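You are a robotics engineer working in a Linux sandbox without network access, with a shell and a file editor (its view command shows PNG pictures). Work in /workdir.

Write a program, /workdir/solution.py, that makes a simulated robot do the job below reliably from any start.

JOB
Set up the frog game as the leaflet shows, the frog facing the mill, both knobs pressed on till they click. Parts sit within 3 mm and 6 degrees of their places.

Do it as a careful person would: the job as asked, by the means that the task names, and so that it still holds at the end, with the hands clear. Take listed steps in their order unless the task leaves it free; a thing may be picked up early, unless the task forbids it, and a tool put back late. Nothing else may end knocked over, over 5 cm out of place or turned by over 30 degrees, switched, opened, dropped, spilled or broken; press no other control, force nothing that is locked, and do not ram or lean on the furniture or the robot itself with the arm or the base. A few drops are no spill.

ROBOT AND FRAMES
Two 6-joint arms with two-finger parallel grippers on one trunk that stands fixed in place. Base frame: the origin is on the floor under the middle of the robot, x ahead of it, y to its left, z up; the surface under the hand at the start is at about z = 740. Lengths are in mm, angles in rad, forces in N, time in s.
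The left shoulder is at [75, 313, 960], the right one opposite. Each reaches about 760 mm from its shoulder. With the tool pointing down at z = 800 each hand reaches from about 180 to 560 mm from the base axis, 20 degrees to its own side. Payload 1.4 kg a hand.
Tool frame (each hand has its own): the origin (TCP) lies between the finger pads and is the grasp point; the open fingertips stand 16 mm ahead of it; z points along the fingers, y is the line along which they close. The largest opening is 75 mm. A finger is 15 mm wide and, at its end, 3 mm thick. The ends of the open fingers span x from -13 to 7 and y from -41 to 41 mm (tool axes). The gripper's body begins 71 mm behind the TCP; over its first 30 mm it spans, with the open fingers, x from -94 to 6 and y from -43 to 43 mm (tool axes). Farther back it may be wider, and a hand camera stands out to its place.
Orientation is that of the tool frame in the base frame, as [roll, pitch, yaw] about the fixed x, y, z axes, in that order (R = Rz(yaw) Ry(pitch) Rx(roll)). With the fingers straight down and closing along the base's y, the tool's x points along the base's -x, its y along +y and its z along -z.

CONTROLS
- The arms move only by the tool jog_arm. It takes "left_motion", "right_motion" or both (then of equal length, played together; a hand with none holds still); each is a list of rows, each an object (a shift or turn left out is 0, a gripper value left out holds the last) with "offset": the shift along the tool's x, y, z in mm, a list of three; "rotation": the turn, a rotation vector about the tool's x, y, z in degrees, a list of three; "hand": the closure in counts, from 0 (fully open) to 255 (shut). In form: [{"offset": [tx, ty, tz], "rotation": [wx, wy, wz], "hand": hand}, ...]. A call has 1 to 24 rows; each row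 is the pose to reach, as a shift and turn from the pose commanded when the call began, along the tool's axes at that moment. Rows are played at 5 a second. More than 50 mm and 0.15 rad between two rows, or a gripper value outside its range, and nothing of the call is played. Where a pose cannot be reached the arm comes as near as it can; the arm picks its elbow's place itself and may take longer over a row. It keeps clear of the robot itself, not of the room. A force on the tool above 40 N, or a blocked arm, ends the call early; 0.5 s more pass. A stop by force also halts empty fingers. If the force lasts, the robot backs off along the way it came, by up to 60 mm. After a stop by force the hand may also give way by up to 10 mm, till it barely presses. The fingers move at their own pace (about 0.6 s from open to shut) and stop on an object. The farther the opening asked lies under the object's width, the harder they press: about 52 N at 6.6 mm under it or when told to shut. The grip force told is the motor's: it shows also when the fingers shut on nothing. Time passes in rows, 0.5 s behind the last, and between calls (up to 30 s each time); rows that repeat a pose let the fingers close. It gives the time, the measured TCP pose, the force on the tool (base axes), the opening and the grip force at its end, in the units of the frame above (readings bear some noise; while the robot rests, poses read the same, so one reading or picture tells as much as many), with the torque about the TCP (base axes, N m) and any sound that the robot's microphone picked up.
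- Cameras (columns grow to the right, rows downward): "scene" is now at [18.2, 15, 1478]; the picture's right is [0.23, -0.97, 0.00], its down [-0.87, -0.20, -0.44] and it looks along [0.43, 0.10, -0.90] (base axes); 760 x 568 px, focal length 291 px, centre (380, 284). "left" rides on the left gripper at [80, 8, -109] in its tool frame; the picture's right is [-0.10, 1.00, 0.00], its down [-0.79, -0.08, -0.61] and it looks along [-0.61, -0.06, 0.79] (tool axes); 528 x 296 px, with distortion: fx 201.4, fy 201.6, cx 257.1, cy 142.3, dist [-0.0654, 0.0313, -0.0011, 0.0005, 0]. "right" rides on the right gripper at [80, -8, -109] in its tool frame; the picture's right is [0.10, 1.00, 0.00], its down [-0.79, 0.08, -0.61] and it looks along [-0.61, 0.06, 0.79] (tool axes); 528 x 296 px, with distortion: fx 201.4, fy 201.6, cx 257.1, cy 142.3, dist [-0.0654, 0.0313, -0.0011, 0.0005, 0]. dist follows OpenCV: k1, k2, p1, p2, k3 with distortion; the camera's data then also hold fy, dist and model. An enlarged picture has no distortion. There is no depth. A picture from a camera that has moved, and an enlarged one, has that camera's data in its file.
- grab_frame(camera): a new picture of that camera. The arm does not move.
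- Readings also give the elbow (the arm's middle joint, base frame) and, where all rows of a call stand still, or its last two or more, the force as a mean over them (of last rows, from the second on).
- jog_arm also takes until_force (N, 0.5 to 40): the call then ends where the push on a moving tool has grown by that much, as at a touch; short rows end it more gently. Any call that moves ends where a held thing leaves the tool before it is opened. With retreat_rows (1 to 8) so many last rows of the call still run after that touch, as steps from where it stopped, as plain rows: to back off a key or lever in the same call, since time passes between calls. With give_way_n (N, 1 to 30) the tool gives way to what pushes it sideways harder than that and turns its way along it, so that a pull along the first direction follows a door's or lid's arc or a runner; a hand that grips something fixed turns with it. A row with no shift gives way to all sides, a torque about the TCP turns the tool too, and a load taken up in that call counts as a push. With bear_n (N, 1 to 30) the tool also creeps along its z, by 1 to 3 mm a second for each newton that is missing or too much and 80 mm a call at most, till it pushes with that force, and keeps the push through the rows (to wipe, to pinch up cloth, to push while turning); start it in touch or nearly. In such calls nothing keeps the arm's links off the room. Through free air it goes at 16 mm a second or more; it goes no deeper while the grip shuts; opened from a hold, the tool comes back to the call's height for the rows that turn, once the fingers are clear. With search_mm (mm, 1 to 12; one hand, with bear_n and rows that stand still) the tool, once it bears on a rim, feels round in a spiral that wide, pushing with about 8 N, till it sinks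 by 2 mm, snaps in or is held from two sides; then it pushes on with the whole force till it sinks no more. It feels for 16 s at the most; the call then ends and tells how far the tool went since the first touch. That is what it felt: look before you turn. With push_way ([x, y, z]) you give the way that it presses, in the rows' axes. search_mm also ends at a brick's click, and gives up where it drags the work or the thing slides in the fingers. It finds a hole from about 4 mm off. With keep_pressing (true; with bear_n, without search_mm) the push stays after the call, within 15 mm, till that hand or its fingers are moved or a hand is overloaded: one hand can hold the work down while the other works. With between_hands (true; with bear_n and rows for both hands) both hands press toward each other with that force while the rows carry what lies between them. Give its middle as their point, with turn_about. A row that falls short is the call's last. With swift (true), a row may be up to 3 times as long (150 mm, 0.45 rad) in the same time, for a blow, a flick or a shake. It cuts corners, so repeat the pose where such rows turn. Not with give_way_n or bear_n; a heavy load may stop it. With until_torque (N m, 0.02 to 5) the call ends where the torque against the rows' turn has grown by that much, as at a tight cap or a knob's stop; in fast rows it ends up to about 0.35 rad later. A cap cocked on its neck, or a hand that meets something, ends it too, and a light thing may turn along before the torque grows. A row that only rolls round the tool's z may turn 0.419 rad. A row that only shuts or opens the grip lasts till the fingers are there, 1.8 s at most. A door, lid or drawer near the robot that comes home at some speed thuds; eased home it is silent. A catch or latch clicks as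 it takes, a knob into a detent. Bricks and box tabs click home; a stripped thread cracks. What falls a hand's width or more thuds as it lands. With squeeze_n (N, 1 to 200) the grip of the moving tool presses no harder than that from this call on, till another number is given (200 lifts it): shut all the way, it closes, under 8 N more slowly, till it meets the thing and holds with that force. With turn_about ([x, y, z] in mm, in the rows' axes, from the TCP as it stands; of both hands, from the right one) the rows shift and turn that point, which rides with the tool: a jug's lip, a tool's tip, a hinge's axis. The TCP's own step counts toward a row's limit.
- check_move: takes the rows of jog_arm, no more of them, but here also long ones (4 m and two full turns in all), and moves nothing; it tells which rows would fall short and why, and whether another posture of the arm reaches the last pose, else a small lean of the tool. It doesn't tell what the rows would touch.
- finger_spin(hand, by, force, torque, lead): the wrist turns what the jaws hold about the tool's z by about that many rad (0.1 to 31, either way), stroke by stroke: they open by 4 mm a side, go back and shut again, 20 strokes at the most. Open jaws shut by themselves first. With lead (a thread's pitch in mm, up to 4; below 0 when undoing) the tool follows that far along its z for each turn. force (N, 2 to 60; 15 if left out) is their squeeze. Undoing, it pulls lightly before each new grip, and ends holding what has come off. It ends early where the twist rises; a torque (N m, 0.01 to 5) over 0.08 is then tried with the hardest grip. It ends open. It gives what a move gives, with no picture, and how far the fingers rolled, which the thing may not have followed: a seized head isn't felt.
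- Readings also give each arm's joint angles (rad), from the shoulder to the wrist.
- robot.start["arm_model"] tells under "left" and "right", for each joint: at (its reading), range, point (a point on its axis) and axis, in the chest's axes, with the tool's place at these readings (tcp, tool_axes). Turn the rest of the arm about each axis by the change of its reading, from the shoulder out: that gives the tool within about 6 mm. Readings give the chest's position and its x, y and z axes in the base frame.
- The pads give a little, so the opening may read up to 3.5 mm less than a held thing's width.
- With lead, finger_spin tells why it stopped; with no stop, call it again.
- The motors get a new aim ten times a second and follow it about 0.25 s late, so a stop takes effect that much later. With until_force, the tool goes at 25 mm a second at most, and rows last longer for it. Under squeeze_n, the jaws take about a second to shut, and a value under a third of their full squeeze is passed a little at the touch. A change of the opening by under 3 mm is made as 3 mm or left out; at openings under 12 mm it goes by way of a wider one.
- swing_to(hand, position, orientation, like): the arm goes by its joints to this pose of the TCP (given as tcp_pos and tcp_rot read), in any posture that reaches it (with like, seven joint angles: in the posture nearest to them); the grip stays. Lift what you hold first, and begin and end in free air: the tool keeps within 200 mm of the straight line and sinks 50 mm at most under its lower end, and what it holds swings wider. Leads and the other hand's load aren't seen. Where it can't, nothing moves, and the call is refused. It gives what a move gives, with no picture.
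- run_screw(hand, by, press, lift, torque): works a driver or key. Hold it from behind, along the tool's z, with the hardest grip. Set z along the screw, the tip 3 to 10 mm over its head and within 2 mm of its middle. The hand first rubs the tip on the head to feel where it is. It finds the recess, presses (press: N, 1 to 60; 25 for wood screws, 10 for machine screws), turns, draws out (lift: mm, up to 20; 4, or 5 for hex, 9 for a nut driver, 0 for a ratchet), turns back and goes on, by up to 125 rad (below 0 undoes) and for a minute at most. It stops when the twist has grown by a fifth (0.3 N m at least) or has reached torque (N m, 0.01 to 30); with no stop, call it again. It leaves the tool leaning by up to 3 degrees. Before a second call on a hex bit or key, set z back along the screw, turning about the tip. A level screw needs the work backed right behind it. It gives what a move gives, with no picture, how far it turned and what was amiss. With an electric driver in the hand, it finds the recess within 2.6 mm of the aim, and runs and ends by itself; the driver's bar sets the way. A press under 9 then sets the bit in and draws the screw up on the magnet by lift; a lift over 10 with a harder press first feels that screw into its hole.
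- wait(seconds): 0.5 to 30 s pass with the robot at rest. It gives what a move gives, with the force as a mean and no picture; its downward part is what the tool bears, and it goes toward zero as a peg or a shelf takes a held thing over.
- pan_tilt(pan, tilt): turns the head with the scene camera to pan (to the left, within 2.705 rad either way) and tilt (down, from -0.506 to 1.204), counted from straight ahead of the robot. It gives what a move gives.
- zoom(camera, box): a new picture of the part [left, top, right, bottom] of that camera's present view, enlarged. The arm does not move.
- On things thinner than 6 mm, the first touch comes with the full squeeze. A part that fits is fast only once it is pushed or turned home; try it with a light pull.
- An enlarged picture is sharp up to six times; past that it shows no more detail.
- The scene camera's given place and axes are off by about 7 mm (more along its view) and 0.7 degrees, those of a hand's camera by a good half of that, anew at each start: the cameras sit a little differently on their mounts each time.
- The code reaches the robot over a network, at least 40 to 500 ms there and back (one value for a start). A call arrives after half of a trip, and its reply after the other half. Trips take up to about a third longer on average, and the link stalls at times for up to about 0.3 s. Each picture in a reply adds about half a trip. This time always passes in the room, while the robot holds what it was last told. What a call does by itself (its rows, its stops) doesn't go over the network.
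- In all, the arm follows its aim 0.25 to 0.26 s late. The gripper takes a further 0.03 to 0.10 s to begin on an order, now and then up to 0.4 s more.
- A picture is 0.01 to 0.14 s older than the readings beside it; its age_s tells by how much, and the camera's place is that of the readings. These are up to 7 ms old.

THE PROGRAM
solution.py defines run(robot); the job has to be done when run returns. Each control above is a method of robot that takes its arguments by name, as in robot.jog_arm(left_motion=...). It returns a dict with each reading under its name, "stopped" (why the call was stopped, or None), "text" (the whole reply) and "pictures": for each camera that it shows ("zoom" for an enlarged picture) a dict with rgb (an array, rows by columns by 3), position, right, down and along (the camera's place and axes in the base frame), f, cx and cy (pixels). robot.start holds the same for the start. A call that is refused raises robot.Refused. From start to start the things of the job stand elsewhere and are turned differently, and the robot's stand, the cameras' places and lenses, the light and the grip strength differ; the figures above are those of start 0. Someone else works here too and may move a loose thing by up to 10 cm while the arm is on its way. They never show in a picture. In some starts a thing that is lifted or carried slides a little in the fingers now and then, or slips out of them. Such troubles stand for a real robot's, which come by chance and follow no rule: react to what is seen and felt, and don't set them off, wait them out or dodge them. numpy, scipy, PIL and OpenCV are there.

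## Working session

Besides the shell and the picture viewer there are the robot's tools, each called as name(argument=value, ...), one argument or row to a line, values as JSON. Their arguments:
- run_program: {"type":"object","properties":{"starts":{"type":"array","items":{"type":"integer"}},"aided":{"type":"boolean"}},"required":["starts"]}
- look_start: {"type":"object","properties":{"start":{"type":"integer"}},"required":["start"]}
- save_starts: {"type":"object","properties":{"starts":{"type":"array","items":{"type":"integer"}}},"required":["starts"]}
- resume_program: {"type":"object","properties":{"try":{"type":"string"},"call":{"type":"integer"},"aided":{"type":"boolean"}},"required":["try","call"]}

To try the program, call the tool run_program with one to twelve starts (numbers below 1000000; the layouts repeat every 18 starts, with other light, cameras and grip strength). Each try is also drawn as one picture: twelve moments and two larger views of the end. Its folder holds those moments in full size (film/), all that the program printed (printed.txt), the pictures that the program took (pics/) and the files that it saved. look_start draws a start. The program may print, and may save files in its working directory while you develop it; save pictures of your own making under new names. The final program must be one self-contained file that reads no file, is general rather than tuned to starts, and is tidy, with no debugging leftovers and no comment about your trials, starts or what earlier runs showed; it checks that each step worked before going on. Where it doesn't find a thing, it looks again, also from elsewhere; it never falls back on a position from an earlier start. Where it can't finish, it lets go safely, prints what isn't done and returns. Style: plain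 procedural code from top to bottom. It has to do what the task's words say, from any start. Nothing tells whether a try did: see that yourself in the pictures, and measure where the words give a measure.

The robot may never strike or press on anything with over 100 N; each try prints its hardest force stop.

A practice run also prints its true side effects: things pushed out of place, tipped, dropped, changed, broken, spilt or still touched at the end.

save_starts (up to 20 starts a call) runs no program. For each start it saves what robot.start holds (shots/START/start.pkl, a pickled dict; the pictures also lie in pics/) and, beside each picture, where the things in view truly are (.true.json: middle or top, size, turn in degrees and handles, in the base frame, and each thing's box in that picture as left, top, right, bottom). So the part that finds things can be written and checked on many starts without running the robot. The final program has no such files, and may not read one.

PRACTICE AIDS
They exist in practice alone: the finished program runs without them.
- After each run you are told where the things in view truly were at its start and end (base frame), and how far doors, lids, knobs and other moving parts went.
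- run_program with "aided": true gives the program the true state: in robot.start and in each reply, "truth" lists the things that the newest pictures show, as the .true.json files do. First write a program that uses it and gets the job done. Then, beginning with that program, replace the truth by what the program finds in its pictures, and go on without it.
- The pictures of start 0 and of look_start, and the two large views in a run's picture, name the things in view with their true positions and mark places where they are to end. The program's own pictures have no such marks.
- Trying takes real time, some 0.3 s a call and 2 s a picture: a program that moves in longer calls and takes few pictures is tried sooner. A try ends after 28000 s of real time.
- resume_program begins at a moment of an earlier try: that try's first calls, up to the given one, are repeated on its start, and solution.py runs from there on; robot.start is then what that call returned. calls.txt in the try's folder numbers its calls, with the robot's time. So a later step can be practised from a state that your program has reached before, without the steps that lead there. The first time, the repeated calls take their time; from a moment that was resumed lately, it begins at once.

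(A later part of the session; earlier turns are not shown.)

```bash
cd /workdir && sed -n 1,100p src/g_plan.py
```

```text
# ---------------------------------------------------------------- planning

DICE = np.random.default_rng(0)
UNSEEN = (solid([box((200, 900), (-600, 600), (TABLE, TABLE + 115))], 60), np.eye(4))
# How a way may leave either of its ends: how far the tool goes back along itself, then up, and in toward the shoulder.
WAYS_OFF = [(0, 0, 0), (0, 50, 0), (0, 110, 0), (0, 60, 90), (0, 180, 0), (60, 70, 0), (0, 130, 160), (100, 150, 60), (0, 260, 60)]
DETOURS = sorted(itertools.product(WAYS_OFF, WAYS_OFF), key=lambda ends: np.sum(np.multiply(ends, (2, 1, 1))))


def obstacles(but=None):
    bodies = [(part["kind"]["hull"], part["pose"]) for part in known_parts(but)] + furniture() + [ROBOT_PLATE]
    if "board" in WORLD:
        unseen = {part["name"] for part in missing_parts()} - {but and but["name"]}
        bodies += [(KINDS[name]["hull"], WORLD["board"] @ place) for name, place in open_places() if name in unseen]
    if "leaflet" in WORLD:
        bodies.append((WORLD["leaflet"], np.eye(4)))
    return bodies if "board" in WORLD else bodies + [UNSEEN]


def clearance(points, bodies, enough=25.0, floor=TABLE):
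    """About how far the points stay from the bodies and the table; more than enough is not told."""
    low, high = points.min(axis=0), points.max(axis=0)
    least = min(enough, low[2] - floor)
    for shape, frame in bodies:
        middle, half = apply(frame, shape["middle"]), np.abs(frame[:3, :3]) @ shape["half"] + max(least, 0)
        if (middle - half < high).all() and (middle + half > low).all():
            near = points[(np.abs(points - middle) < half).all(axis=1)]
            if len(near):
                least = min(least, -depth_in(shape, apply(inverse(frame), near)).max())
    return least


def way_off(hand, joints, back, rise, inward):
    """The joint readings on a way that leads the tool back along itself, then up and, if it is far out, in."""
    tool = arm_chain(hand, joints)[1] @ pose(-back * Z)
    out = (tool[:3, 3] - shoulder(hand)) * (1, 1, 0)
    tools = [tool] * (back > 0) + [shifted(tool, rise * Z - np.clip(np.linalg.norm(out) - 400, 0, inward) * unit(out))] * (rise > 0)
    return [np.clip(joints_for(hand, tool, 0, 0.35)[0], JOINT_LOW + 0.05, JOINT_HIGH - 0.05) for tool in tools]


def route(hand, goal, opening):
    """Joint readings along a free way to the goal, for the arm and what it holds; None if there is no such way."""
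    arm, other = ARMS[hand], ARMS[OTHER[hand]]
    points = hand_points(hand, opening)
    if arm["part"]:
        points = np.vstack([points, apply(arm["hold"], arm["part"]["kind"]["points"])])
    bodies = obstacles(arm["part"]) + arm_bodies(OTHER[hand], other["joints"], other["opening"])
    beside = spine(OTHER[hand], other["joints"])

    def room_at(joints):
        tool = tool_at(hand, joints)
        return tool[:3, 3], min(clearance(apply(tool, points), bodies), elbow_room(spine(hand, joints), beside))

    start, best = arm["joints"], (0.7, None)
    ends = [room_at(start), room_at(goal)]

    @functools.cache
    def lack_of_room(a, b):
        worst = 0.0
        for joints in np.linspace(a, b, 2 + int(np.abs(np.subtract(b, a)) @ [30, 25, 20, 12, 10, 7]))[1:]:
            if worst < best[0]:
                position, room = room_at(joints)
                wanted = min(25, *(there + 0.15 * np.linalg.norm(position - end) - 2 for end, there in ends))
                worst = max(worst, (wanted - room) / max(wanted, 1.5))
        return worst

    for first, last in DETOURS if ends[1][1] > -1 else []:
        way = [start] + way_off(hand, start, *first) + way_off(hand, goal, *last)[::-1] + [goal]
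        lacks = [lack_of_room(tuple(a), tuple(b)) for a, b in zip(way, way[1:])]
        best = min(best, (max(lacks), way[1:]), key=lambda option: option[0])
        if best[0] == 0:
            break
    return best[1]


def travel(hand, tool, opening=None):
    arm = ARMS[hand]
    if opening is not None and abs(opening - arm["opening"]) > 3:
        set_fingers(hand, opening)
    way = route(hand, joints_at(hand, tool), arm["opening"])
    if not way and ARMS[OTHER[hand]]["watching"] and not arm["watching"]:
        park(OTHER[hand])
        way = route(hand, joints_at(hand, tool), arm["opening"])
    if not way:
        raise Setback("the %s arm has no free way" % hand)
    arm.update(sag=np.zeros(6), watching=False)
    play({hand: paced(hand, way, 30 if arm["part"] else 40) + way[-1:] * 2})
    miss = np.linalg.norm(tool_at(hand)[:3, 3] - tool[:3, 3])
    if miss > 9: log("travel miss", hand, tool_at(hand)[:3, 3] - tool[:3, 3], tool[:3, 3])
    if miss > 25:
        hold_still(hand)
        raise Setback("the %s arm fell short" % hand)


def park(hand):
    tool = upright_tool((250, 520 * SIDES[hand], 985), 0.3 * SIDES[hand], 0.1)
    if np.linalg.norm(tool_at(hand)[:3, 3] - tool[:3, 3]) > 40:
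        travel(hand, tool)
```

```bash
cd /workdir && sed -n 1,146p src/i_handle.py; cat src/z_run.py
```

```text
# ---------------------------------------------------------------- taking parts and putting them down

def holds_something(hand):
    arm = ARMS[hand]
    return arm["opening"] > max(2, arm["width"] - 25)


def measure_hold(hand, watched=True):
    """Finds out from pictures how the part sits in the hand: about as before, or, if a second look agrees, clearly otherwise."""
    arm = ARMS[hand]
    part = arm["part"]
    if not holds_something(hand):
        raise Setback("the %s is not in the hand" % part["name"])
    wobble = 2.5 if part["name"] in ("frog", "knob", "wheel") else 0.3 if "panel" in part["name"] else 0.7
    for _ in range(2):
        views = [hand_view(hand, corners_of(part))] + (watched and watchers_views(corners_of(part)) or [scene_view(corners_of(part))])
        tool = tool_at(hand)
        spreads = [spread_of((1.3 * size, 1, 1.3 * size), (wobble, max(wobble, 1.5 * size), wobble), tool) for size in (1, 3, 10)]
        frame, share = fit_part(part, tool @ arm["hold"], views, spreads, tool[:3, 3])
        if share > 0.5 and np.linalg.norm((frame - tool @ arm["hold"])[:3, 3]) < 12:
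            break
    for swing in (-0.5, 0.5, -1, 1, -1.5, 1.5) if share < 0.5 else ():
        swung = tool @ motion((0, 0, 0, 0, swing, 0), PAD) @ arm["hold"]
        other, other_share = fit_part(part, swung, views, spreads[2:], tool[:3, 3])
        if other_share > max(0.55, share + 0.05):
            frame, share = other, other_share
    log("hold", twist_between(arm["hold"], inverse(tool) @ frame) * [1, 1, 1, 57, 57, 57])
    if share < 0.4:
        raise Setback("the %s does not sit in the hand as it should" % part["name"])
    arm["hold"], part["pose"] = inverse(tool) @ frame, frame


def lift_for(hand, frame):
    """How far the held part has to rise from this pose to be clear of all around it."""
    part = ARMS[hand]["part"]
    points, bodies = apply(frame, part["kind"]["points"]), obstacles(part)
    return next((lift for lift in range(40, 110, 10) if clearance(points + lift * Z, bodies) > 9), 110)


def come_to(part, plan):
    """Brings the open hand to its hold on the part, looking twice on the way whether the part is still there."""
    hand, start = plan["hand"], plan["ends"][0]
    grip = start["frame"] @ plan["hold"]
    hold = inverse(part["pose"]) @ grip
    travel(hand, shifted(grip, start["exit"]), start["opening"])
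    for left, step, within in ((0.4, 14, 2), (0, 8, 1.6)):
        view = hand_view(hand, corners_of(part))
        spreads = [spread_of((shift, shift, rise), (tilt, tilt, shift)) for shift, rise, tilt in ((2.5, 1.2, 0.4), (7, 3, 2))]
        seen, share = fit_part(part, part["pose"], [view], spreads)
        if left and mistaken(part, [view], share):
            raise Setback("a post was taken for one of the other length")
        if share > 0.45 and np.linalg.norm((seen - part["pose"])[:3, 3]) < (16 if left and share > 0.7 else 8):
            grip, part["pose"] = seen @ hold, seen
        elif left or cover(view, part, part["pose"])[1] > 0.4:
            part.update(pose=None, place=None)
            raise Setback("the %s is no longer where it was seen" % part["name"])
        if left and part["name"] == "knob" and shows_bore(view, part):
            part["pose"] = part["pose"] @ pose(KNOB_HEIGHT * Z, rot_x(np.pi))
            raise Setback("the knob stands on its head")
        ARMS[hand]["leaving"] = start
        move(hand, [shifted(grip, left * start["exit"])], step)
        settle(hand, shifted(grip, left * start["exit"]), within)
    return grip


def grasp(part, plan):
    """Shuts the fingers on the part as planned; returns the tool's pose for that."""
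    hand, grip = plan["hand"], come_to(part, plan)
    arm = ARMS[hand]
    if "panel" in part["name"] and plan["width"] > 10:
        # A flat panel's edges are only caught with the fingertips down on what it lies on.
        play({hand: paced(hand, [pushing(hand, shifted(grip, -2 * Z), -Z)], 3)})
    # The shutting fingers centre the part and turn it flat; in their own plane it stays where it is.
    miss = twist_between(np.eye(4), inverse(tool_at(hand)) @ grip) * (1, 0, 1, 0, 1, 0)
    set_fingers(hand, 0)
    log("grasp", arm["opening"], plan["width"])
    if not -4.5 < arm["opening"] - plan["width"] < (6.5 if part["name"] == "frog" else 3.2):
        part["unsure"] = True
        raise Setback("the fingers did not get the %s as planned" % part["name"])
    part["place"] = None
    arm.update(part=part, hold=motion(miss, np.zeros(3)) @ inverse(plan["hold"]), leaving=None,
               width=max(plan["width"], arm["opening"]))
    return grip


def take(part, plan):
    """Picks the part up and checks how it sits in the hand; if that cannot be made out, it is put back."""
    part["tried"].append((plan["hand"], plan["hold"]))
    hand, grip = plan["hand"], grasp(part, plan)
    part["rested"] = grip @ ARMS[hand]["hold"]
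    move(hand, [shifted(grip, 12 * Z), shifted(grip, lift_for(hand, grip @ ARMS[hand]["hold"]) * Z)], 8)
    try:
        measure_hold(hand, False)
    except Setback:
        if holds_something(hand):
            move(hand, [shifted(grip, 3 * Z)], 5)
            let_go(hand, plan["ends"][0])
            part["pose"] = None
        raise


def hand_over(giver, takings):
    """Holds the part out in mid-air and lets the other hand take it by one of these moves; returns that move."""
    arm, part = ARMS[giver], ARMS[giver]["part"]
    for _ in range(3):
        plan = plan_meeting(part, {"hand": giver, "hold": inverse(arm["hold"]), "width": arm["width"]}, takings)
        if not plan:
            raise Setback("the %s cannot be handed over as it sits in the hand" % part["name"])
        frame = plan["ends"][0]["frame"]
        log("HANDOVER", part["name"], plan["cost"], frame[:3, 3], (frame @ inverse(arm["hold"]))[:3, 2] * 10, (frame @ plan["hold"])[:3, 2] * 10, plan["hold"][:3, 3], plan["width"])
        travel(giver, tool_for(giver, frame))
        settle(giver, tool_for(giver, frame), 2)
        measure_hold(giver, False)
        if np.linalg.norm(corners_of(part) - apply(frame, part["kind"]["hull"]["corners"]), axis=1).max() < 6:
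            break
    plan["ends"][0]["frame"] = part["pose"]
    grasp(part, plan)
    arm.update(part=None, leaving=plan["release"])
    back_off(giver)
    park(giver)
    measure_hold(plan["hand"], False)
    return plan


def draw_near(part):
    """Presses on a part that no hold can get at, and draws it to a better spot; returns whether there was a way to."""
    plan = plan_draw(part)
    if not plan:
        log("NO WAY", part["name"])
        part["unsure"] = True
        return False
    log("DRAW", part["name"], part["pose"][:3, 3], plan["way"], (part["pose"] @ plan["hold"])[:3, 2] * 10)
    hand, way, tool = plan["hand"], plan["way"], shifted(come_to(part, plan), -4 * Z)
    tools = [shifted(tool, share * way) for share in np.linspace(0, 1, 10)]
    play({hand: paced(hand, [pushing(hand, tool, -4 * Z, apply(tool, 16 * Z))], 3)})
    log("pressed", tool_at(hand)[:3, 3] - tool[:3, 3])
    play({hand: paced(hand, [pushing(hand, tool, 2 * unit(way) - 4 * Z, apply(tool, 16 * Z)) for tool in tools], 8)})
    log("drawn", tool_at(hand)[:3, 3] - tools[-1][:3, 3])
    part["pose"] = shifted(part["pose"], way)
    back_off(hand)
    park(hand)
    part["pose"] = None
    return True



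# ---------------------------------------------------------------- the job

TRIES_FOR_A_STEP, SEARCHES, MOST_SETBACKS = 16, 2, 40


def spots_to_leave(part):
    """Lists of poses in which a held part may be left, the best list first."""
    if "panel" in part["name"]:
        yield rack_poses(part)
    spots, kind = free_spots(part), part["kind"]
    for rests in (kind["rests"][:1], tipped_rests(kind), kind["rests"][1:]):
        yield table_poses(kind, spots, rests)
    for height in (0, 8, 20):
        yield table_poses(kind, spots, [shifted(grounded(kind, part[key]), height * Z) for key in ("pose", "rested")])


def put_down(hand):
    """Leaves the held part in the rack or on a free spot of the table, upright if the hold allows."""
    part = ARMS[hand]["part"]
    lift = np.clip(TABLE + (135 if "panel" in part["name"] else 70) - corners_of(part)[:, 2].min(), 20, 100)
    move(hand, [shifted(tool_at(hand), lift * Z)], 6)
    end = next(filter(None, (landing(hand, frames, 30) for frames in spots_to_leave(part) if frames)), None)
    if not end:
        raise Setback("there is no place to put the %s down" % part["name"])
    set_down(hand, end, False)


def lower_in_place(hand):
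    """The last way to get rid of the held part: lowers it onto whatever is below."""
    arm = ARMS[hand]
    part, opening = arm["part"], min(WIDEST, arm["width"] + 15)
    points = np.vstack([apply(part["pose"], part["kind"]["points"]), apply(tool_at(hand), hand_points(hand, opening))])
    depth = next(depth for depth in range(0, 1000, 2) if clearance(points - (depth + 2) * Z, obstacles(part)) < 1
                 or reach(hand, shifted(tool_at(hand), -(depth + 2) * Z))[1] < 2)
    move(hand, [shifted(tool_at(hand), -depth * Z)], 6)
    let_go(hand, {"opening": opening, "exit": 60 * Z})
    part["pose"] = None


def recover():
    """After a setback: puts down what a hand holds, and takes both hands out of the way."""
    hands = sorted(SIDES, key=lambda hand: (bool(ARMS[hand]["part"]), bool(ARMS[hand]["leaving"])))
    for get_rid in (put_down, put_down, put_down, lower_in_place, lower_in_place):
        for hand in hands:
            arm = ARMS[hand]
            try:
                if arm["part"] and holds_something(hand):
                    get_rid(hand)
                elif arm["part"]:
                    arm["part"]["pose"] = None
                    arm.update(part=None, leaving={"opening": 10, "exit": 50 * Z})
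                if arm["leaving"]:
                    back_off(hand)
                park(hand)
            except Exception as setback:
                log("SETBACK in recovery", setback, "" if isinstance(setback, Setback) else traceback.format_exc()[-600:])
                print("While clearing the hands:", setback)


def can_follow(name, place):
    return not any(underlies(*entry, name, place) for entry in open_places())


def place_in_line(name):
    """Sorts the parts as the leaflet does, with all posts as one step; a part that is hemmed in has to wait for the others."""
    put_off = min((part["put off"] for part in loose_parts(name)), default=1)
    return max(put_off, 2), list(KINDS).index(name.replace("short", "tall")), put_off


def next_step(tries):
    """The next thing to do, as a name, a function and its arguments; None if there is nothing more that can be done."""
    steps = [("survey", survey, ())] * ("board" not in WORLD)
    steps += [("learn " + hand, learn_arm, (hand,)) for hand, arm in ARMS.items() if len(arm["sightings"]) < 4]
    if not steps:
        look_over()
        places = sorted((entry for entry in open_places() if can_follow(*entry)), key=lambda entry: place_in_line(entry[0]))
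        to_fill = [("%s at %s" % (name, place[:2, 3]), work_on, (name, place)) for name, place in places if loose_parts(name)]
        to_fill = [step for step in to_fill if tries.get(step[0], 0) < TRIES_FOR_A_STEP]
        lost = "search for %s" % [part["name"] for part in missing_parts()]
        if places and not loose_parts(places[0][0]):
            lost += " with %d places open" % len(open_places())
        if missing_parts() and tries.get(lost, 0) < SEARCHES:
            steps += [(lost, search, ())]
        if to_fill:
            steps += [("pull", fetch_board, ())] * bool(WORLD["board"][0, 3] > WORK_X + 25) + to_fill
        elif not board_is_home():
            steps += [("push", push_board, ())]
    return steps[0] if steps and tries.get(steps[0][0], 0) < TRIES_FOR_A_STEP else None


def set_up_game():
    tries, setbacks = {}, 0
    while setbacks < MOST_SETBACKS and not any(arm["part"] for arm in ARMS.values()):
        try:
            step = next_step(tries)
            if not step:
                return
            name, work, arguments = step
            tries[name] = tries.get(name, 0) + 1
            log("STEP", name, tries[name])
            work(*arguments)
        except Exception as setback:
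            log("SETBACK", setback, "" if isinstance(setback, Setback) else traceback.format_exc()[-600:])
            print("Setback:", setback)
            setbacks += 1
            recover()
        checkpoint()


def main(robot):
    get_ready(robot)
    set_up_game()
    undone = ["a %s is not in its place" % name for name, _ in open_places()]
    undone += ["a knob has not clicked" for part in PARTS
               if part["name"] == "knob" and part["place"] is not None and not part["clicked"]]
    undone += ["the board is not back where it lay"] * ("board" in WORLD and not board_is_home())
    print("Not done: " + "; ".join(undone) if undone else "The frog game is set up.")
```

```bash
cd /workdir && sed -n 200,498p src/g_plan.py
```

```text
        park(hand)


@functools.cache
def holds_of(name):
    """All ways to hold a part of this name: the tool's poses in its frame, the widths, and how much each is disliked."""
    kind = KINDS[name]
    holds = [(pose(point, rotation_onto(Y, line)) @ upright_tool(ORIGIN, flip, lean) @ pose(-PAD - shallow * Z),
              width, dislike + shallow / 6)
             for point, line, width, dislike in kind["grips"] for flip in (0, np.pi) for shallow in (0, 7)
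             for lean in np.radians(np.arange(-178, 180, 6))]
    holds = [hold for hold in holds if any(clearance(apply(hold[0], hand_points("left", min(WIDEST, hold[1] + margin))),
                                                     [(kind["hull"], np.eye(4))], 4, -999) >= 1 for margin in (22, 12))]
    tools, widths, dislikes = map(np.array, zip(*holds))
    return {"tools": tools, "widths": widths, "dislikes": dislikes}


def station(part, holds, poses, rise, slack_needed, skews=(0,), room=2.5):
    """A choice of poses at which the part may be taken or left, with a cost for each hand, hold and pose from reach alone.

    With skews (degrees) the fingers may also come askew and turn the part as they shut.
    """
    middle = part["kind"]["hull"]["middle"]
    options = [(motion((0, 0, 0, 0, 0, np.radians(skew)), apply(frame, middle)) @ frame @ twin, frame, abs(skew))
               for frame in poses for skew in skews for twin in part["kind"]["twins"]]
    frames, poses, askew = map(np.array, zip(*options))
    tools = frames[None] @ holds["tools"][:, None]
    lowest = np.array([[7, 0, 16, 1], [-3.5, 0, 16, 1], [105, 0, -119, 1], [90, 0, -104, 1], [-96, 0, -68, 1]])
    able = (tools[..., 2, 2] < -0.1) & (np.abs(tools[..., 2, 1]) < (0.95 if "panel" in part["name"] else 0.6))
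    able &= (tools[..., 2, :] @ lowest.T).min(axis=-1) > TABLE + room - 2
    lean = np.arcsin(np.clip(-tools[able][:, 2, 0], -1, 1))
    askew = askew[np.nonzero(able)[1]]
    costs = np.full((2,) + able.shape, np.inf)
    for side, hand in enumerate(SIDES):
        joints, slack = reach(hand, tools[able])
        slack = np.minimum(slack, reach(hand, pose(rise * Z) @ tools[able])[1])
        cost = (np.maximum(45 - slack, 0) / 24) ** 2 + ((lean - 0.2) / 0.6) ** 2 + (joints[:, 4] / 1.2) ** 2 + (joints[:, 5] / 2.5) ** 2
        costs[side][able] = np.where(slack > slack_needed, cost + askew / 6 + (askew / 14) ** 2, np.inf)
    return {"part": part, "holds": holds, "poses": poses, "frames": frames, "costs": costs, "least": costs.min(axis=2),
            "bodies": obstacles(part), "exits": {}, "room": room}


def way_out(hand, tool, width, own, bodies, needed):
    """The open hand's best way to and from a hold on one body, with the needed room to the others: (cost, opening, shift)."""
    best = (np.inf, None, None)
    for margin, dislike in ((22, 0.0), (12, 0.8)):
        opening = min(WIDEST, width + margin)
        points = apply(tool, hand_points(hand, opening))
        at_hold = clearance(points, bodies, 12, TABLE - 1.5)
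        if at_hold < needed or clearance(points, [own], 4, 0) < 1:
            continue
        for upward, length in ((0.4, 75), (0.0, 75), (1.0, 60), (0.2, 40)):
            way, room = length * unit(upward * Z - (1 - upward) * tool[:3, 2]), at_hold
            if dislike + 15 / length + ((12 - room) / 4) ** 2 >= best[0] or reach(hand, shifted(tool, way))[1] < 4:
                continue
            rises = (12, 30, 60) if points[:, 2].min() + way[2] < TABLE + 100 else ()
            for shift in [share * way for share in (0.15, 0.35, 0.6, 1)] + [way + rise * Z for rise in rises]:
                if room >= needed:
                    room = min(room, clearance(points + shift, bodies, 12))
                    room *= clearance(points + shift, [own], 4, 0) >= 1
            if room >= needed:
                best = min(best, (dislike + 15 / length + ((12 - room) / 4) ** 2, opening, way), key=lambda option: option[0])
    return best


def checked(place, side, hold):
    """Whether the cost of the cheapest pose for this hand and hold already counts the room; if not, it does from now on."""
    option = place["costs"][side, hold].argmin()
    if (side, hold, option) in place["exits"]:
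        return True
    tool, own = place["frames"][option] @ place["holds"]["tools"][hold], (place["part"]["kind"]["hull"], place["poses"][option])
    found = way_out(list(SIDES)[side], tool, place["holds"]["widths"][hold], own, place["bodies"], place["room"])
    place["exits"][side, hold, option] = found
    place["costs"][side, hold, option] += found[0]
    place["least"][side, hold] = place["costs"][side, hold].min()
    return False


def cheapest(places):
    """The cost, hand and hold that serve all these stations best, as far as is known."""
    totals = sum(place["least"] for place in places) + places[0]["holds"]["dislikes"]
    side, hold = np.unravel_index(totals.argmin(), totals.shape)
    return totals[side, hold], side, hold


def best_move(places, limit=np.inf):
    """The cheapest hand and hold with room at all these stations, or None if that would cost more than the limit."""
    while True:
        cost, side, hold = cheapest(places)
        if not cost < limit:
            return None
        if all(checked(place, side, hold) for place in places):
            break
    holds, ends = places[0]["holds"], []
    for place in places:
        option = place["costs"][side, hold].argmin()
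        _, opening, way = place["exits"][side, hold, option]
        ends.append({"frame": place["frames"][option], "opening": opening, "exit": way})
    return {"cost": cost, "hand": list(SIDES)[side], "hold": holds["tools"][hold], "width": holds["widths"][hold], "ends": ends}


def free_spots(part, avoid=()):
    """A few spots on the table, apart from each other, with the most room for the part and a hand."""
    bodies = obstacles(part) + list(avoid)
    ring = lathe([(part["kind"]["hull"]["half"][:2].max(), z) for z in (5, 25)] + [(1, 15)], sides=10)
    options = []
    for spot in box(np.arange(260, 621, 30), np.arange(-510, 511, 30), [TABLE]):
        distance = min(np.linalg.norm((spot - shoulder(hand))[:2]) for hand in SIDES)
        room = clearance(ring + spot, bodies, 70, 0)
        if room > 18:
            options.append((room - abs(distance - 380) / 4 - np.linalg.norm(spot - part["pose"][:3, 3]) / 12, spot))
    spots = []
    for _, spot in sorted(options, key=lambda option: -option[0]):
        if len(spots) < 5 and all(np.linalg.norm(spot - other) > 100 for other in spots):
            spots.append(spot)
    return spots


def table_poses(kind, spots, rests):
    return [shifted(stance, spot) for spot in spots for stance in stances_of(kind, rests)]


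def rack_poses(part):
    """A panel's poses in the rack's free slots."""
    slots = [WORLD["rack"] @ pose((0, y, SLOT_FLOOR)) for y in SLOTS if "rack" in WORLD]
    return [slot @ pose(rotation=rot_z(angle + (part["name"] == "back panel") * np.pi / 2)) for slot in slots for angle in (0, np.pi)
            if all(np.linalg.norm((other["pose"] - slot)[:3, 3]) > 30 for other in known_parts(part))]


def tipped_rests(kind):
    """The part upright, and tipped only so far that it falls back upright when let go."""
    sizes = np.ptp(kind["hull"]["corners"], axis=0)
    tips = [turn(way * axis * min(0.5, 0.4 * np.arctan(width / sizes[2])))
            for axis, width in ((X, sizes[1]), (Y, sizes[0])) for way in (1, -1)]
    return kind["rests"][:1] + [grounded(kind, pose(rotation=tip)) for tip in tips]


def pick_station(part, holds):
    """The station at which a part is taken; holds like those that have let it down before cost more."""
    round_or_flat = part["name"] == "knob" or "panel" in part["name"]
    poses = [part["pose"]] + [part["pose"] @ HALF_TURN] * bool(part["name"] == "back panel" and part["pose"][2, 2] < 0.98)
    place = station(part, holds, poses, 30, 5, (0,) if round_or_flat else np.arange(-25, 26, 5))
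    for hand, hold in part["tried"]:
        alike = np.einsum("hij,tij->ht", holds["tools"][:, :3, :3], (part["kind"]["twins"] @ hold)[:, :3, :3]).max(axis=1) > 2.85
        for key in ("costs", "least"):
            place[key][list(SIDES).index(hand), alike] += 1.5
    return place


def by_way_of(start, poses, end, limit=np.inf):
    """The first of the cheapest two moves between two stations with a stop at one of these poses; None if they pass the limit."""
    stops, best = [station(start["part"], start["holds"], [frame], 30, 15) for frame in poses], None
    for stop in sorted(stops, key=lambda stop: cheapest([start, stop])[0] + cheapest([stop, end])[0]):
        onward = cheapest([stop, end])[0]
        first = onward < limit and best_move([start, stop], limit - onward)
        second = first and best_move([stop, end], limit - first["cost"])
        if second:
            best, limit = first, first["cost"] + second["cost"]
    return best


def unlike_moves(place, hand, most=14):
    """The cheapest few moves of one hand that have room at a station and are unlike each other."""
    place = dict(place, costs=place["costs"].copy(), least=place["least"].copy(), exits=dict(place["exits"]))
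    place["least"][list(SIDES).index(OTHER[hand])] = np.inf
    moves = []
    while len(moves) < most and (move := best_move([place])):
        apart = place["holds"]["tools"][:, None] - place["part"]["kind"]["twins"] @ move["hold"]
        place["least"][:, np.linalg.norm(apart[..., :3, :] / (1, 1, 1, 18), axis=(2, 3)).min(axis=1) < 0.5] = np.inf
        moves.append(move)
    return moves


@functools.cache
def tools_in_air(hand):
    """Tool poses of all turns, well within the hand's reach, in the free air between both arms."""
    tools = np.tile(np.eye(4), (20000, 1, 1))
    tools[:, :3, :3] = Rotation.random(len(tools), 1).as_matrix()
    tools[:, :3, 3] = DICE.uniform((330, -100, 960), (520, 100, 1090), (len(tools), 3))
    return tools[joints_for(hand, tools)[1] > 35]


def plan_meeting(part, giving, takings):
    """How the other hand can take the part out of one hold in mid-air, by one of these moves; None if it cannot."""
    giver, taker, twins = giving["hand"], OTHER[giving["hand"]], part["kind"]["twins"]
    frames, fingers = tools_in_air(giver) @ inverse(giving["hold"]), fingers_at(giving["hold"], giving["width"])
    takings = [dict(taking, hold=twin @ taking["hold"]) for taking in takings if taking["hand"] == taker
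               for twin in twins[::1 + len(twins) // 9]]
    for taking in sorted(takings, key=lambda taking: taking["cost"] + 4 * taking["hold"][:3, 2] @ giving["hold"][:3, 2]):
        if clearance(apply(taking["hold"], hand_points(taker, taking["width"])), fingers, 5, -999) < 4:
            continue
        joints, slacks = zip(*(reach(move["hand"], frames @ move["hold"]) for move in (giving, taking)))
        costs = np.where(np.min(slacks, axis=0) > 30, np.sum(np.square(joints)[..., 3:] / (2, 1, 5), axis=(0, 2)), np.inf)
        for k in [k for k in np.argsort(costs)[:8] if costs[k] < np.inf]:
            if elbow_room(spine(giver, joints[0][k]), spine(taker, joints[1][k])) < 8:
                continue
            arms = [arm_bodies(move["hand"], joints_at(move["hand"], frames[k] @ move["hold"]), move["width"])
                    for move in (giving, taking)]
            ways = [way_out(move["hand"], frames[k] @ move["hold"], move["width"], (part["kind"]["hull"], frames[k]),
                            obstacles(part) + other_arm, 3) for move, other_arm in zip((giving, taking), arms[::-1])]
            ends = [{"frame": frames[k], "opening": opening, "exit": way} for _, opening, way in ways]
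            if ways[0][0] + ways[1][0] < np.inf:
                cost = taking["cost"] + costs[k] + ways[0][0] + ways[1][0]
                return dict(taking, cost=cost, ends=ends[1:] + taking["ends"], release=ends[0])
    return None


def by_both_hands(start, end):
    """The cheapest pick at one station from which the other hand can take over the part for another station; None if there is none."""
    takings, best = [move for hand in SIDES for move in unlike_moves(end, hand)], (np.inf, None)
    for giving in sorted((move for hand in SIDES for move in unlike_moves(start, hand)), key=lambda move: move["cost"]):
        taking = giving["cost"] + 3 < best[0] and plan_meeting(start["part"], giving, takings)
        if taking and giving["cost"] + taking["cost"] < best[0]:
            best = (giving["cost"] + taking["cost"], dict(giving, takings=takings))
    return best[1]


def plan_move(part, target, rise):
    """The part's next move: to its target, or, where no good hold serves both ends, to a free spot, or from hand to hand."""
    kind, holds = part["kind"], holds_of(part["name"])
    start, end = pick_station(part, holds), station(part, holds, [target], rise, 14)
    direct, step = best_move([start, end]), None
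    limit = direct["cost"] - 4 if direct else np.inf
    if "panel" in part["name"]:
        poses = rack_poses(part) if part["pose"][2, 2] < 0.98 else []
    else:
        poses = table_poses(kind, free_spots(part), kind["rests"][:1]) if limit > 2 else []
    step = by_way_of(start, poses, end, limit)
    if not step and not direct and "panel" not in part["name"]:
        step = best_move([start, station(part, holds, table_poses(kind, free_spots(part)[:2], tipped_rests(kind)), 30, 15)])
    if not step and not direct:
        direct = by_both_hands(start, end)
        step = not direct and poses and by_both_hands(start, station(part, holds, poses, 30, 15))
    if not step and not direct and part["put off"]:
        step = plan_aside(part)
    return dict(step, final=False) if step else direct and dict(direct, final=True)


def plan_aside(part, avoid=()):
    """A move of the part, lying as it does, to a free spot on the table, clear of the bodies to avoid."""
    holds, poses = holds_of(part["name"]), table_poses(part["kind"], free_spots(part, avoid), [grounded(part["kind"], part["pose"])])
    plan = poses and best_move([pick_station(part, holds), station(part, holds, poses, 30, 15)])
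    return plan and dict(plan, final=False)


def touches_on(part, hand, bodies):
    """Tool poses, the most upright first, in which the shut fingers' tips rest on the part's top with room for the hand."""
    skin = part["kind"]["shapes"][0]["skin"]
    tops = apply(part["pose"], skin[:, :3])[skin[:, 3:] @ part["pose"][2, :3] > 0.7]
    tops = tops[tops[:, 2] > tops[:, 2].max() - 4]
    bearing = np.arctan2(*(tops[0] - shoulder(hand))[1::-1])
    # A finger that slips off the far side still hooks the part, so the touch lies toward that side.
    tops = [tops[np.linalg.norm(tops - top, axis=1) < 14].mean(axis=0) + rot_z(bearing) @ (6 * X)
            for top in tops[::1 + len(tops) // 12]]
    middle, fingers, options = np.mean(tops, axis=0), hand_points(hand, 0), []
    for aside, lean, roll in box(np.linspace(-1, 1, 9), np.linspace(0.2, 1.3, 12), np.linspace(-1.6, 1.6, 5)):
        tool = upright_tool(ORIGIN, bearing + aside, lean) @ pose(rotation=rot_z(roll))
        tips = apply(tool, box((-3.5, 7), (-2.6, 2.6), [16]))
        tools = np.array([shifted(tool, top - tips[tips[:, 2] < tips[:, 2].min() + 0.5].mean(axis=0)) for top in tops])
        able = np.minimum(reach(hand, tools)[1], reach(hand, pose(40 * Z) @ tools)[1]) > 4
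        options += [(4 * lean + abs(roll) + 2 * abs(aside) + np.linalg.norm(tool[:3, 3] - middle) / 15, tool) for tool in tools[able]]
    tools = (tool for _, tool in sorted(options, key=lambda option: option[0]))
    return list(itertools.islice((tool for tool in tools if clearance(apply(tool, fingers), bodies, 6) > 4), 60))


def plan_draw(part):
    """How the shut fingers can press on a part and draw it to where it can be taken, or at least nearer; None if they cannot."""
    points, middle = apply(part["pose"], part["kind"]["points"]), apply(part["pose"], part["kind"]["hull"]["middle"])
    hand, bodies, ways, plans = "left" if middle[1] > 0 else "right", obstacles(part), [], []
    out, fingers, touches = (middle - shoulder(hand)) * (1, 1, 0), hand_points(hand, 0), touches_on(part, hand, bodies)
    for angle, length, _ in box(np.radians(np.arange(0, 360, 15)), (40, 70, 110, 150), [0]):
        way = length * rot_z(angle) @ unit(out)
        rooms = [clearance(points + share * way, bodies, 50, 0) for share in np.linspace(0, 1, 2 + int(length / 10))]
        if min(rooms[1:]) > min(8, max(rooms[0], -1.5)) - 1 and 230 < (middle + way)[0] and abs((middle + way)[1]) < 580:
            ways.append((abs(np.linalg.norm(out + way) - 380) / 3 - rooms[-1] + length / 12 + DICE.uniform(0, 8), way))
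    for _, way in sorted(ways, key=lambda option: option[0]):
        for touch in touches:
            shifts = [way + 40 * Z, 40 * Z, *np.linspace(way, ORIGIN, 1 + int(np.linalg.norm(way) / 12), endpoint=False)]
            tools = np.array([shifted(touch, shift) for shift in shifts])
            if reach(hand, tools)[1].min() > 4 and all(clearance(apply(tool, fingers), bodies, 6) > 3 for tool in tools):
                plans.append({"hand": hand, "hold": inverse(part["pose"]) @ shifted(touch, 4 * Z), "way": way,
                              "ends": [{"frame": part["pose"], "opening": 0, "exit": 36 * Z}]})
                if best_move([station(part, holds_of(part["name"]), [shifted(part["pose"], way)], 30, 20)]):
                    return plans[-1]
                break
    return plans[0] if plans else None


def landing(hand, poses, rise, twins=True):
    """The best way to leave the held part at one of these poses, as it now sits in the hand; None if there is none."""
    arm = ARMS[hand]
    holds = {"tools": inverse(arm["hold"])[None], "widths": [arm["width"]], "dislikes": np.zeros(1)}
    place = station(arm["part"], holds, poses, rise, 4, room=0.2)
    place["costs"][list(SIDES).index(OTHER[hand])] = np.inf
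    if not twins:
        place["costs"][..., 1:] = np.inf
    place["least"] = place["costs"].min(axis=2)
    best = best_move([place])
    return best and best["ends"][0]
```

```bash
cd /workdir && sed -n 160,198p src/i_handle.py; sed -n 420,502p src/i_handle.py; ls runs | tail -14; cat dev/lv.sh
```

```text
def let_go(hand, end):
    """Eases the hand, opens it and takes it away from the part."""
    arm = ARMS[hand]
    tool = tool_at(hand)
    play({hand: paced(hand, [pushing(hand, tool)], 4)})
    arm.update(part=None, leaving=end)
    back_off(hand)


def back_off(hand):
    end, tool = ARMS[hand]["leaving"], tool_at(hand)
    set_fingers(hand, end["opening"])
    near = paced(hand, straight(hand, [shifted(tool, 0.3 * end["exit"])], tool), 7)
    play({hand: near + straight(hand, [shifted(tool, end["exit"])], shifted(tool, 0.3 * end["exit"]))})
    ARMS[hand]["leaving"] = None


def set_down(hand, end, sure=True):
    """Leaves the held part on the table, or a panel in its rack."""
    part, frame = ARMS[hand]["part"], end["frame"]
    racked = "panel" in part["name"] and frame[2, 2] > 0.9
    travel(hand, tool_for(hand, shifted(frame, (45 if racked else 30) * Z)))
    if sure or racked:
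        measure_hold(hand, False)
    if racked:
        across = WORLD["rack"][:3, 1]
        ARMS[hand].update(end=end, rise=30)
        enter(hand, shifted(frame, 22 * Z), shifted(frame, 7 * Z), ORIGIN, [shift * across for shift in (0, 2, -2, 4, -4)])
    else:
        bring(hand, shifted(frame, 5 * Z), part["kind"]["hull"]["corners"], 2)
    lead(hand, [(shifted(frame, -Z), -1.5 * Z)])
    let_go(hand, end)
    part["pose"] = frame


# ---------------------------------------------------------------- fitting parts into the game

def underlies(lower, spot, name, place):
    """Whether a part at one spot has to be there before another goes into its place: it is below it, on its side of the board."""
    return lower in BELOW.get(name, ()) and spot[1, 3] * place[1, 3] >= 0


def choose_part(name, place):
    """The loose part for a place, freshly measured.

    Those that were put off come last. Of the others it is one that was handled before, else the one nearest to a part that
    is hemmed in, or to the place.
    """
    near = next((part["pose"] for part in known_parts() if part["put off"] > 2), WORLD["board"] @ place)
    part = min(loose_parts(name), key=lambda part: (part["put off"], not part["chosen"], np.linalg.norm((part["pose"] - near)[:3, 3])))
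    part["chosen"] = True
    if part["unsure"]:
        inspect(part)
    elif not look_closer(part):
        part["pose"] = None
    if part["pose"] is None:
        raise Setback("the %s is no longer where it was seen" % name)
    return part


def work_on(name, place):
    """One move toward filling a place of the game: a part goes into it, or is set down where it can be taken better."""
    fitting, rise = FITTINGS.get(name, (into_socket, 35))
    part = choose_part(name, place)
    if part["place"] is not None:
        return
    plan = plan_move(part, WORLD["board"] @ place, rise)
    if not plan:
        if not (part["put off"] and draw_near(part)):
            part["put off"] += 1
        return
    log("PLAN", name, plan["hand"], plan["cost"], plan["final"], plan["width"], plan["hold"][:3, 3], plan["hold"][:3, 2] * 10, [e["opening"] for e in plan["ends"]], "takings" in plan)
    take(part, plan)
    if "takings" in plan:
        plan.update(hand_over(plan["hand"], plan["takings"]))
    hand = plan["hand"]
    end = landing(hand, [plan["ends"][1]["frame"]], rise if plan["final"] else 30)
    if not end:
        raise Setback("the %s sits askew in the hand" % name)
    if plan["final"]:
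        ARMS[hand].update(end=end, rise=rise)
        try:
            fitting(hand, end["frame"])
        except Setback:
            for other in PARTS:  # a part that is drawn out again may take along what it rested on
                other["unsure"] |= other["place"] is not None and underlies(other["name"], other["place"], name, place)
            raise
        let_go(hand, landing(hand, [end["frame"]], 0, False) or end)
        part.update(pose=end["frame"], place=place)
        for other in PARTS:
            other["put off"] = min(other["put off"], 2) * (other["place"] is None)
    else:
        set_down(hand, end)
        part["tried"].pop()
    park(hand)
    follow_board()
    if ARMS[OTHER[hand]]["watching"]:
        sight_board(OTHER[hand])
    if np.abs(part["pose"][2, :3]).max() < 0.999 or not look_closer(part):
        part.update(pose=None, place=None)
    log("DONE", name, part["place"] is not None, part["pose"] is not None)
    park(OTHER[hand])


def fetch_board():
    """Sets aside the parts that lie where the board is to slide, and draws it near."""
    length = WORLD["board"][0, 3] - WORK_X
    lane = box((-BOARD_HALF[0] - length - 25, BOARD_HALF[0]), (-BOARD_HALF[1] - 5, BOARD_HALF[1] + 5), (-40, 40))
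    swept = (solid([lane], 60), WORLD["board"])
    for part in known_parts():
        if part["place"] is None and clearance(apply(part["pose"], part["kind"]["points"]), [swept], 25, 0) < 10:
            plan = plan_aside(part, [swept])
            if not plan:
                raise Setback("the %s is in the board's way and cannot be moved" % part["name"])
            log("ASIDE", part["name"], plan["ends"][1]["frame"][:3, 3])
            take(part, plan)
            set_down(plan["hand"], plan["ends"][1])
            part["tried"].pop()
            park(plan["hand"])
    pull_board()
034_start94
034_start95
035_start100
035_start101
035_start102
035_start103
035_start104
035_start105
035_start106
035_start107
035_start96
035_start97
035_start98
035_start99
# lv.sh RUN_startS lo hi : log lines without the routine ones
awk -v a=$2 -v b=$3 '$1>=a && $1<=b' /workdir/runs/$1/log.txt | grep -v "${4:-stops so far: [0-9][^|]*$\|settled\|follow\|CHECK\|sight\|corners\|slide\|newness}" | sed 's/  */ /g; s/\[ /[/g; s/ \]/]/g; s/\. / /g; s/rivals.*//' | cut -c1-${5:-170}
```

```bash
cd /workdir && ls runs/035_start101 | head; sh dev/lv.sh 035_start101 0 9999 | grep -n "CHAOS\|STEP\|SETBACK\|DRAW\|NO WAY\|drawn\|pressed\|PLAN\|HANDOVER\|recogn" | tail -50
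```

```text
calls.txt
film
film.png
fit_025_left_sight.jpg
fit_027_left_sight.jpg
fit_029_left_sight.jpg
fit_031_left_sight.jpg
fit_033_left_sight.jpg
fit_035_left_sight.jpg
fit_037_left_sight.jpg
82:196 PLAN short post left 2.45 True 24.00 [-2.1 0 53.9] [0.3 0 -10.] (46.00 46.00) False
118:261 STEP short post at [-102 142.] 1
120:262 PLAN short post left 0.73 True 24.00 [-2.5 0 53.7] [1.4 0 -9.9] (46.00 46.00) False
143:300 STEP back panel at [102 0.] 1
145:301 PLAN back panel left 1.81 True 6 [-0 33.8 74.3] [0 -5.3 -8.5] (28 28) False
151:312 CHAOS drop back panel 6 [553.1 254.2 888.9]
152:315 SETBACK CHAOS: the held thing left the tool 
160:327 STEP back panel at [102 0.] 2
167:336 STEP back panel at [102 0.] 3
169:337 DRAW back panel [480.5 277.9 763.4] [-60.3 92 0.] [2 0.2 -9.8]
172:349 pressed [-1.7 -0.3 -2.3]
173:350 drawn [-9.4 5.1 -4.8]
182:363 STEP back panel at [102 0.] 4
187:370 DRAW back panel [491.2 282.2 765.9] [-46.3 142.7 0.] [2 0.3 -9.8]
190:381 pressed [-3.9 -0.4 -3.9]
191:382 drawn [-4 7.2 -1.7]
200:395 STEP back panel at [102 0.] 5
205:402 DRAW back panel [492 286.9 772.4] [-47 142.4 0.] [2 0.3 -9.8]
208:409 pressed [-4.6 -0.4 -4.9]
209:410 drawn [-5.9 7.8 -3.5]
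218:423 STEP back panel at [102 0.] 6
226:430 DRAW back panel [491.2 293.4 774.9] [-61.1 91.5 0.] [2 0.4 -9.8]
229:438 pressed [-3.4 -0.6 -4.6]
230:439 drawn [-9.7 3.3 -8.1]
239:452 STEP back panel at [102 0.] 7
244:459 DRAW back panel [481.3 302.1 770.6] [-37.5 103.4 0.] [1.9 0.4 -9.8]
247:466 pressed [-2.9 -0.7 -2.5]
248:467 drawn [-7.7 5.5 -6.]
255:478 STEP back panel at [102 0.] 8
260:485 DRAW back panel [480 309 768.1] [-38.7 103 0.] [1.9 0.5 -9.8]
263:493 pressed [-2.8 -0.8 -2.4]
264:494 drawn [-6.7 4.7 -5.8]
270:504 STEP back panel at [102 0.] 9
275:511 DRAW back panel [480 318.4 766.3] [-40.3 102.4 0.] [1.9 0.5 -9.8]
278:519 pressed [-2.4 0.4 -1.]
279:520 drawn [-8.4 5.1 -5.2]
285:530 STEP back panel at [102 0.] 10
290:537 DRAW back panel [475.2 326.5 740.4] [-42.8 101.3 0.] [1.9 0.6 -9.8]
293:545 pressed [-1.7 0.1 -0.6]
294:546 drawn [0.6 0.4 -0.7]
304:560 STEP back panel at [102 0.] 11
309:567 DRAW back panel [437.3 423.4 741.4] [-6.1 39.5 0.] [1.7 1.1 -9.8]
312:574 pressed [-2.1 -2.2 0.]
313:575 drawn [-0.9 0.7 -0.1]
322:588 STEP back panel at [102 0.] 12
324:590 STEP side panel at [0 -142.] 1
326:591 PLAN side panel left 3.19 True 6.00 [-24.2 0 42.9] [6.9 0 -7.2] (28.00 28.00) False
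361:652 STEP side panel at [0 142.] 1
363:653 PLAN side panel left 0.49 True 6.00 [17.1 0 54.] [2.4 0 -9.7] (28.00 28.00) False
402:715 STEP push 1
```

```bash
cd /workdir && sh dev/lv.sh 035_start97 0 9999 | awk '/HANDOVER/{f=1} f' | head -40; echo ......; sh dev/lv.sh 035_start96 0 9999 | awk '/HANDOVER/{f=1} f' | head -24
```

```text
380 HANDOVER back panel 4.46 [423.7 -144.3 1007.] [6.3 7.8 0.1] [0.2 -9.5 -3.] [-0 59 73.9] 6
384 fit measure_hold back panel 0.76 0 ((s 0.76 150) (r 0.77 83)) [-0.1 -3 -2.3 0 0.6 -0.2] 
384 hold [2.6 1.2 -2.4 -0.2 0.4 0.4]
384 HANDOVER back panel 4.47 [423.6 -147.3 1004.7] [6.3 7.8 0.1] [0.1 -9.5 -3.] [-0 59 73.9] 6
388 fit measure_hold back panel 0.76 0 ((s 0.75 150) (r 0.79 83)) [0.2 -0.2 -0.7 0 0.1 0.1] 
388 hold [0.5 0.5 -0.1 -0.1 -0 0.1]
391 fit come_to back panel 0.86 0 ((l 0.86 150)) [11.3 -5.4 3.4 -0.9 0.5 4.3] 
394 fit come_to back panel 0.80 1 ((l 0.84 150)) [10.4 -8.2 8.7 -4 1.4 3.5] 
394 SETBACK the back panel is no longer where it was seen 
407 HEARD thud
409 STEP back panel at [102 0.] 3
410 fit look_closer back panel 0.18 1 ((s 0.22 150)) [0 0 0 0 0 0.] 
410 SETBACK the back panel is no longer where it was seen 
413 confirm scene 1 back panel 0.46 [382.1 -495.1 745.] up [0.2 0 10.] 
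414 confirm scene 1 back panel 0.89 [382.1 -495.2 743.4] up [-10 0 -0.1] 
414 STEP back panel at [102 0.] 4
414 watch right 135 [-51.9 -103.6 60.5] [6.1 5.1 -6.]
418 fit inspect back panel 0.87 0 ((r 0.86 150) (s 0.88 150)) [-0.7 0.9 -0 -0.3 -0.2 -0.1] 
418 confirm right 2 back panel 0.87 [381.5 -494.3 743.3] up [-10 0 -0.] 
420 fit look_closer back panel 0.88 0 ((r 0.89 150) (s 0.88 150)) [-0.1 0.1 0.1 -0 -0 0.] 
423 STEP back panel at [102 0.] 5
424 fit look_closer back panel 0.88 0 ((s 0.88 150)) [0.5 -0.7 0.2 0.2 0.1 0.1] 
424 DRAW back panel [381.9 -494.9 743.6] [-39.9 3.1 0.] [1.4 -1.4 -9.8]
427 fit come_to back panel 0.94 0 ((r 0.94 150)) [-0.7 -0.4 -0.2 -0.3 -0.1 0.] 
430 fit come_to back panel 0.89 0 ((r 0.89 150)) [-1 -1.4 -0.1 -0 -0.1 -0.] 
432 pressed [-1.2 1.8 -1.]
433 drawn [0.6 -0.7 -0.6]
439 confirm scene 1 back panel 0.50 [343.5 -496.9 745.1] up [0.1 -0 10.] 
440 confirm scene 1 back panel 0.90 [347.9 -493.8 743.4] up [10 -0 -0.1] 
440 STEP back panel at [102 0.] 6
440 watch right 121 [16.9 -164.7 60.4] [6.6 4.6 -6.]
444 fit inspect back panel 0.94 0 ((r 0.97 150) (s 0.90 150)) [-0.8 0.9 0.2 -0.6 -0.4 -0.1] 
444 confirm right 2 back panel 0.94 [347.1 -492.9 743.6] up [-10 0 0.] 
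446 fit look_closer back panel 0.94 0 ((r 0.98 150) (s 0.89 150)) [0.1 0 -0 -0 0 -0.] 
447 DRAW back panel [347.2 -492.8 743.6] [-31.6 -24.5 0.] [1.3 -1.5 -9.8]
450 fit come_to back panel 0.93 0 ((r 0.93 150)) [-0.3 -0.9 -0.4 -0.2 0 0.] 
453 fit come_to back panel 0.87 0 ((r 0.87 150)) [-1.2 -2 -0 0.1 0 -0.1] 
455 pressed [-1 1 -0.6]
456 drawn [1.4 1.7 -1.]
462 confirm scene 1 back panel 0.54 [318.9 -517.1 745.1] up [0.1 -0 10.] 
......
302 HANDOVER short post 3.92 [361.3 -29.7 1068.] [-2 -9.8 -1.] [3.7 9.1 -2.] [4 -0 51.9] 24.00
307 fit measure_hold short post 0.85 0 ((s 0.90 150) (l 0.77 84)) [-0.1 -0.2 0.5 2.7 -1 1.6] 
307 hold [-0.5 0.2 0.1 0.2 3.3 0.3]
310 fit come_to short post 0.95 0 ((r 0.95 150)) [-0.1 -0.3 -1.2 0.1 -0.2 0.5] 
313 fit come_to short post 0.88 0 ((r 0.88 150)) [1.2 0.5 -1.3 0.3 -0.1 0.6] 
316 grasp 23.10 24.00
322 fit measure_hold short post 0.89 0 ((r 0.89 150) (s 0.88 150)) [0.5 -0.4 -0.2 0.1 -0.6 -0.] 
322 hold [0.5 -0.4 -0.2 0.3 -0.2 -0.5]
323 watch left 11 [-33.6 169.3 147.6] [5.3 -3.7 -7.6]
330 fit measure_hold short post 0.87 0 ((r 0.93 150) (l 0.82 150)) [-0.4 -0.3 0 0.2 0 0.1] 
330 hold [0.2 0.4 -0.2 -0.1 -0.2 -0.]
333 fit measure_hold short post 0.89 0 ((r 0.89 150) (l 0.89 150)) [0.4 0.1 0.3 0.1 0 -0.2] 
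333 hold [-0.3 -0.4 -0.1 0.1 -0.1 0.2]
333 dip [1 1] [-2.3 4.1 5.5]
334 dipped [-4.4 2.1 -2.9]
335 slid [0.8 -1.8 -6.9] [5.5 5.8 -0.7]
336 sink [-1.5 -1.1 5.8] [-0.5 -0 -0.4] [0.1 -0.3 -0.1]
337 sink [-1.6 -1.2 1.7] [-0.7 0 -0.4] [0.3 0.3 1.2]
338 sink [-0.8 -1.7 -0.7] [-0.7 0.1 -0.4] [0.1 -1 2.7]
341 fit measure_hold short post 0.92 0 ((r 0.93 139) (l 0.91 134)) [0.1 0 0 0.1 0 0.2] 
341 hold [-0 -0.1 0 -0.2 -0.1 -0.1]
341 rests [-1.3 0.1 0.6] [-0.4 0.1 -0.2]
349 fit look_closer short post 0.95 0 ((l 0.94 150) (s 0.97 150)) [-0.4 0.1 0.2 -0 -0 -0.2] 
349 DONE short post True True
```

```bash
cd /workdir && sh dev/lv.sh 035_start96 0 9999 | awk '/HANDOVER side/{f=1} f' | head -8; ls runs/035_start97 | grep -E "fit_3(8[0-9]|9[0-9])"; cat dev/ed.py; grep -n "def play" -A32 src/e_arm.py | head -70
```

```text
538 HANDOVER side panel 4.35 [360.5 -127.9 880.8] [8.6 -1.3 -4.9] [-2.6 3.5 -9.] [-4 0 47.9] 6.00
538 SETBACK the left arm has no free way 
550 fit look_closer side panel 0.00 0 ((s 0.00 150)) [0 0 0 0 0 0.] 
550 lost side panel 0.04 1.00
551 confirm scene 1 side panel 0.31 [603.7 431.5 745.] up [0 0 10.] 
552 confirm scene 1 side panel 0.31 [605.4 431.5 745.] up [0 0 10.] 
553 confirm scene 1 side panel 0.93 [613.1 489.6 742.9] up [0.1 10 0.] 
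553 STEP side panel at [0 142.] 3
fit_380_scene_backpanel.jpg
fit_383_right_backpanel.jpg
fit_384_scene_backpanel.jpg
fit_387_right_backpanel.jpg
fit_388_scene_backpanel.jpg
fit_391_left_backpanel.jpg
fit_394_left_backpanel.jpg
def sub(path, old, new, count=1):
    path='/workdir/src/'+path
    s=open(path).read()
    assert s.count(old)>=1, (path, old)
    open(path,'w').write(s.replace(old,new) if count==0 else s.replace(old,new,count))
def swap(path, name, text):
    """replace the function called name by text"""
    import re
    path='/workdir/src/'+path
    s=open(path).read()
    a=s.index('def %s('%name)
    m=re.search(r'\n\n\n(?=\S)|\n\n(?=# ---)',s[a:])
    b=a+m.start() if m else len(s.rstrip('\n'))
    open(path,'w').write(s[:a]+text.strip('\n')+s[b:])
96:def play(aims, opening=None):
97-    """Plays lists of joint aims, one for each hand named, as rows; a stop is a setback."""
98-    count = max(len(rows) for rows in aims.values())
99-    for first in range(0, count, 24):
100-        motions = {hand + "_motion": rows_for(hand, (rows + rows[-1:] * count)[first:min(count, first + 24)], opening)
101-                   for hand, rows in aims.items()}
102-        try:
103-            reply = take_readings(WORLD["robot"].jog_arm(**motions))
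104-        except WORLD["robot"].Refused as refusal:
105-            reply = {"stopped": refusal, "text": ""}
106-        WORLD["heard"] += str(reply.get("heard") or "")
107-        if reply.get("heard"): log("HEARD", reply["heard"])
108-        for hand in aims:
109-            if reply["stopped"] or hand + " hand out of reach" in reply["text"]:
110-                hold_still(hand)
111-        if reply["stopped"]:
112-            raise Setback("the arm stopped: %s" % reply["stopped"])
113-        if "out of reach" in reply["text"] and first + 24 < count:
114-            raise Setback("the arm fell short")
115-
116-
117-def straight(hand, tools, start=None):
118-    """The joint aims that take the tool in straight lines through these true poses."""
119-    way = []
120-    for a, b in zip([tool_at(hand) if start is None else start] + tools, tools):
121-        twist = twist_between(a, b)
122-        count = 1 + int(max(np.linalg.norm(twist[:3]) / 12, np.linalg.norm(twist[3:]) / 0.1))
123-        way += [pushing(hand, motion(twist * k / count, a[:3, 3]) @ a) for k in range(1, count + 1)]
124-    return way
125-
126-
127-def move(hand, tools, step=14.0, opening=None):
128-    play({hand: paced(hand, straight(hand, tools), step)}, opening)
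```

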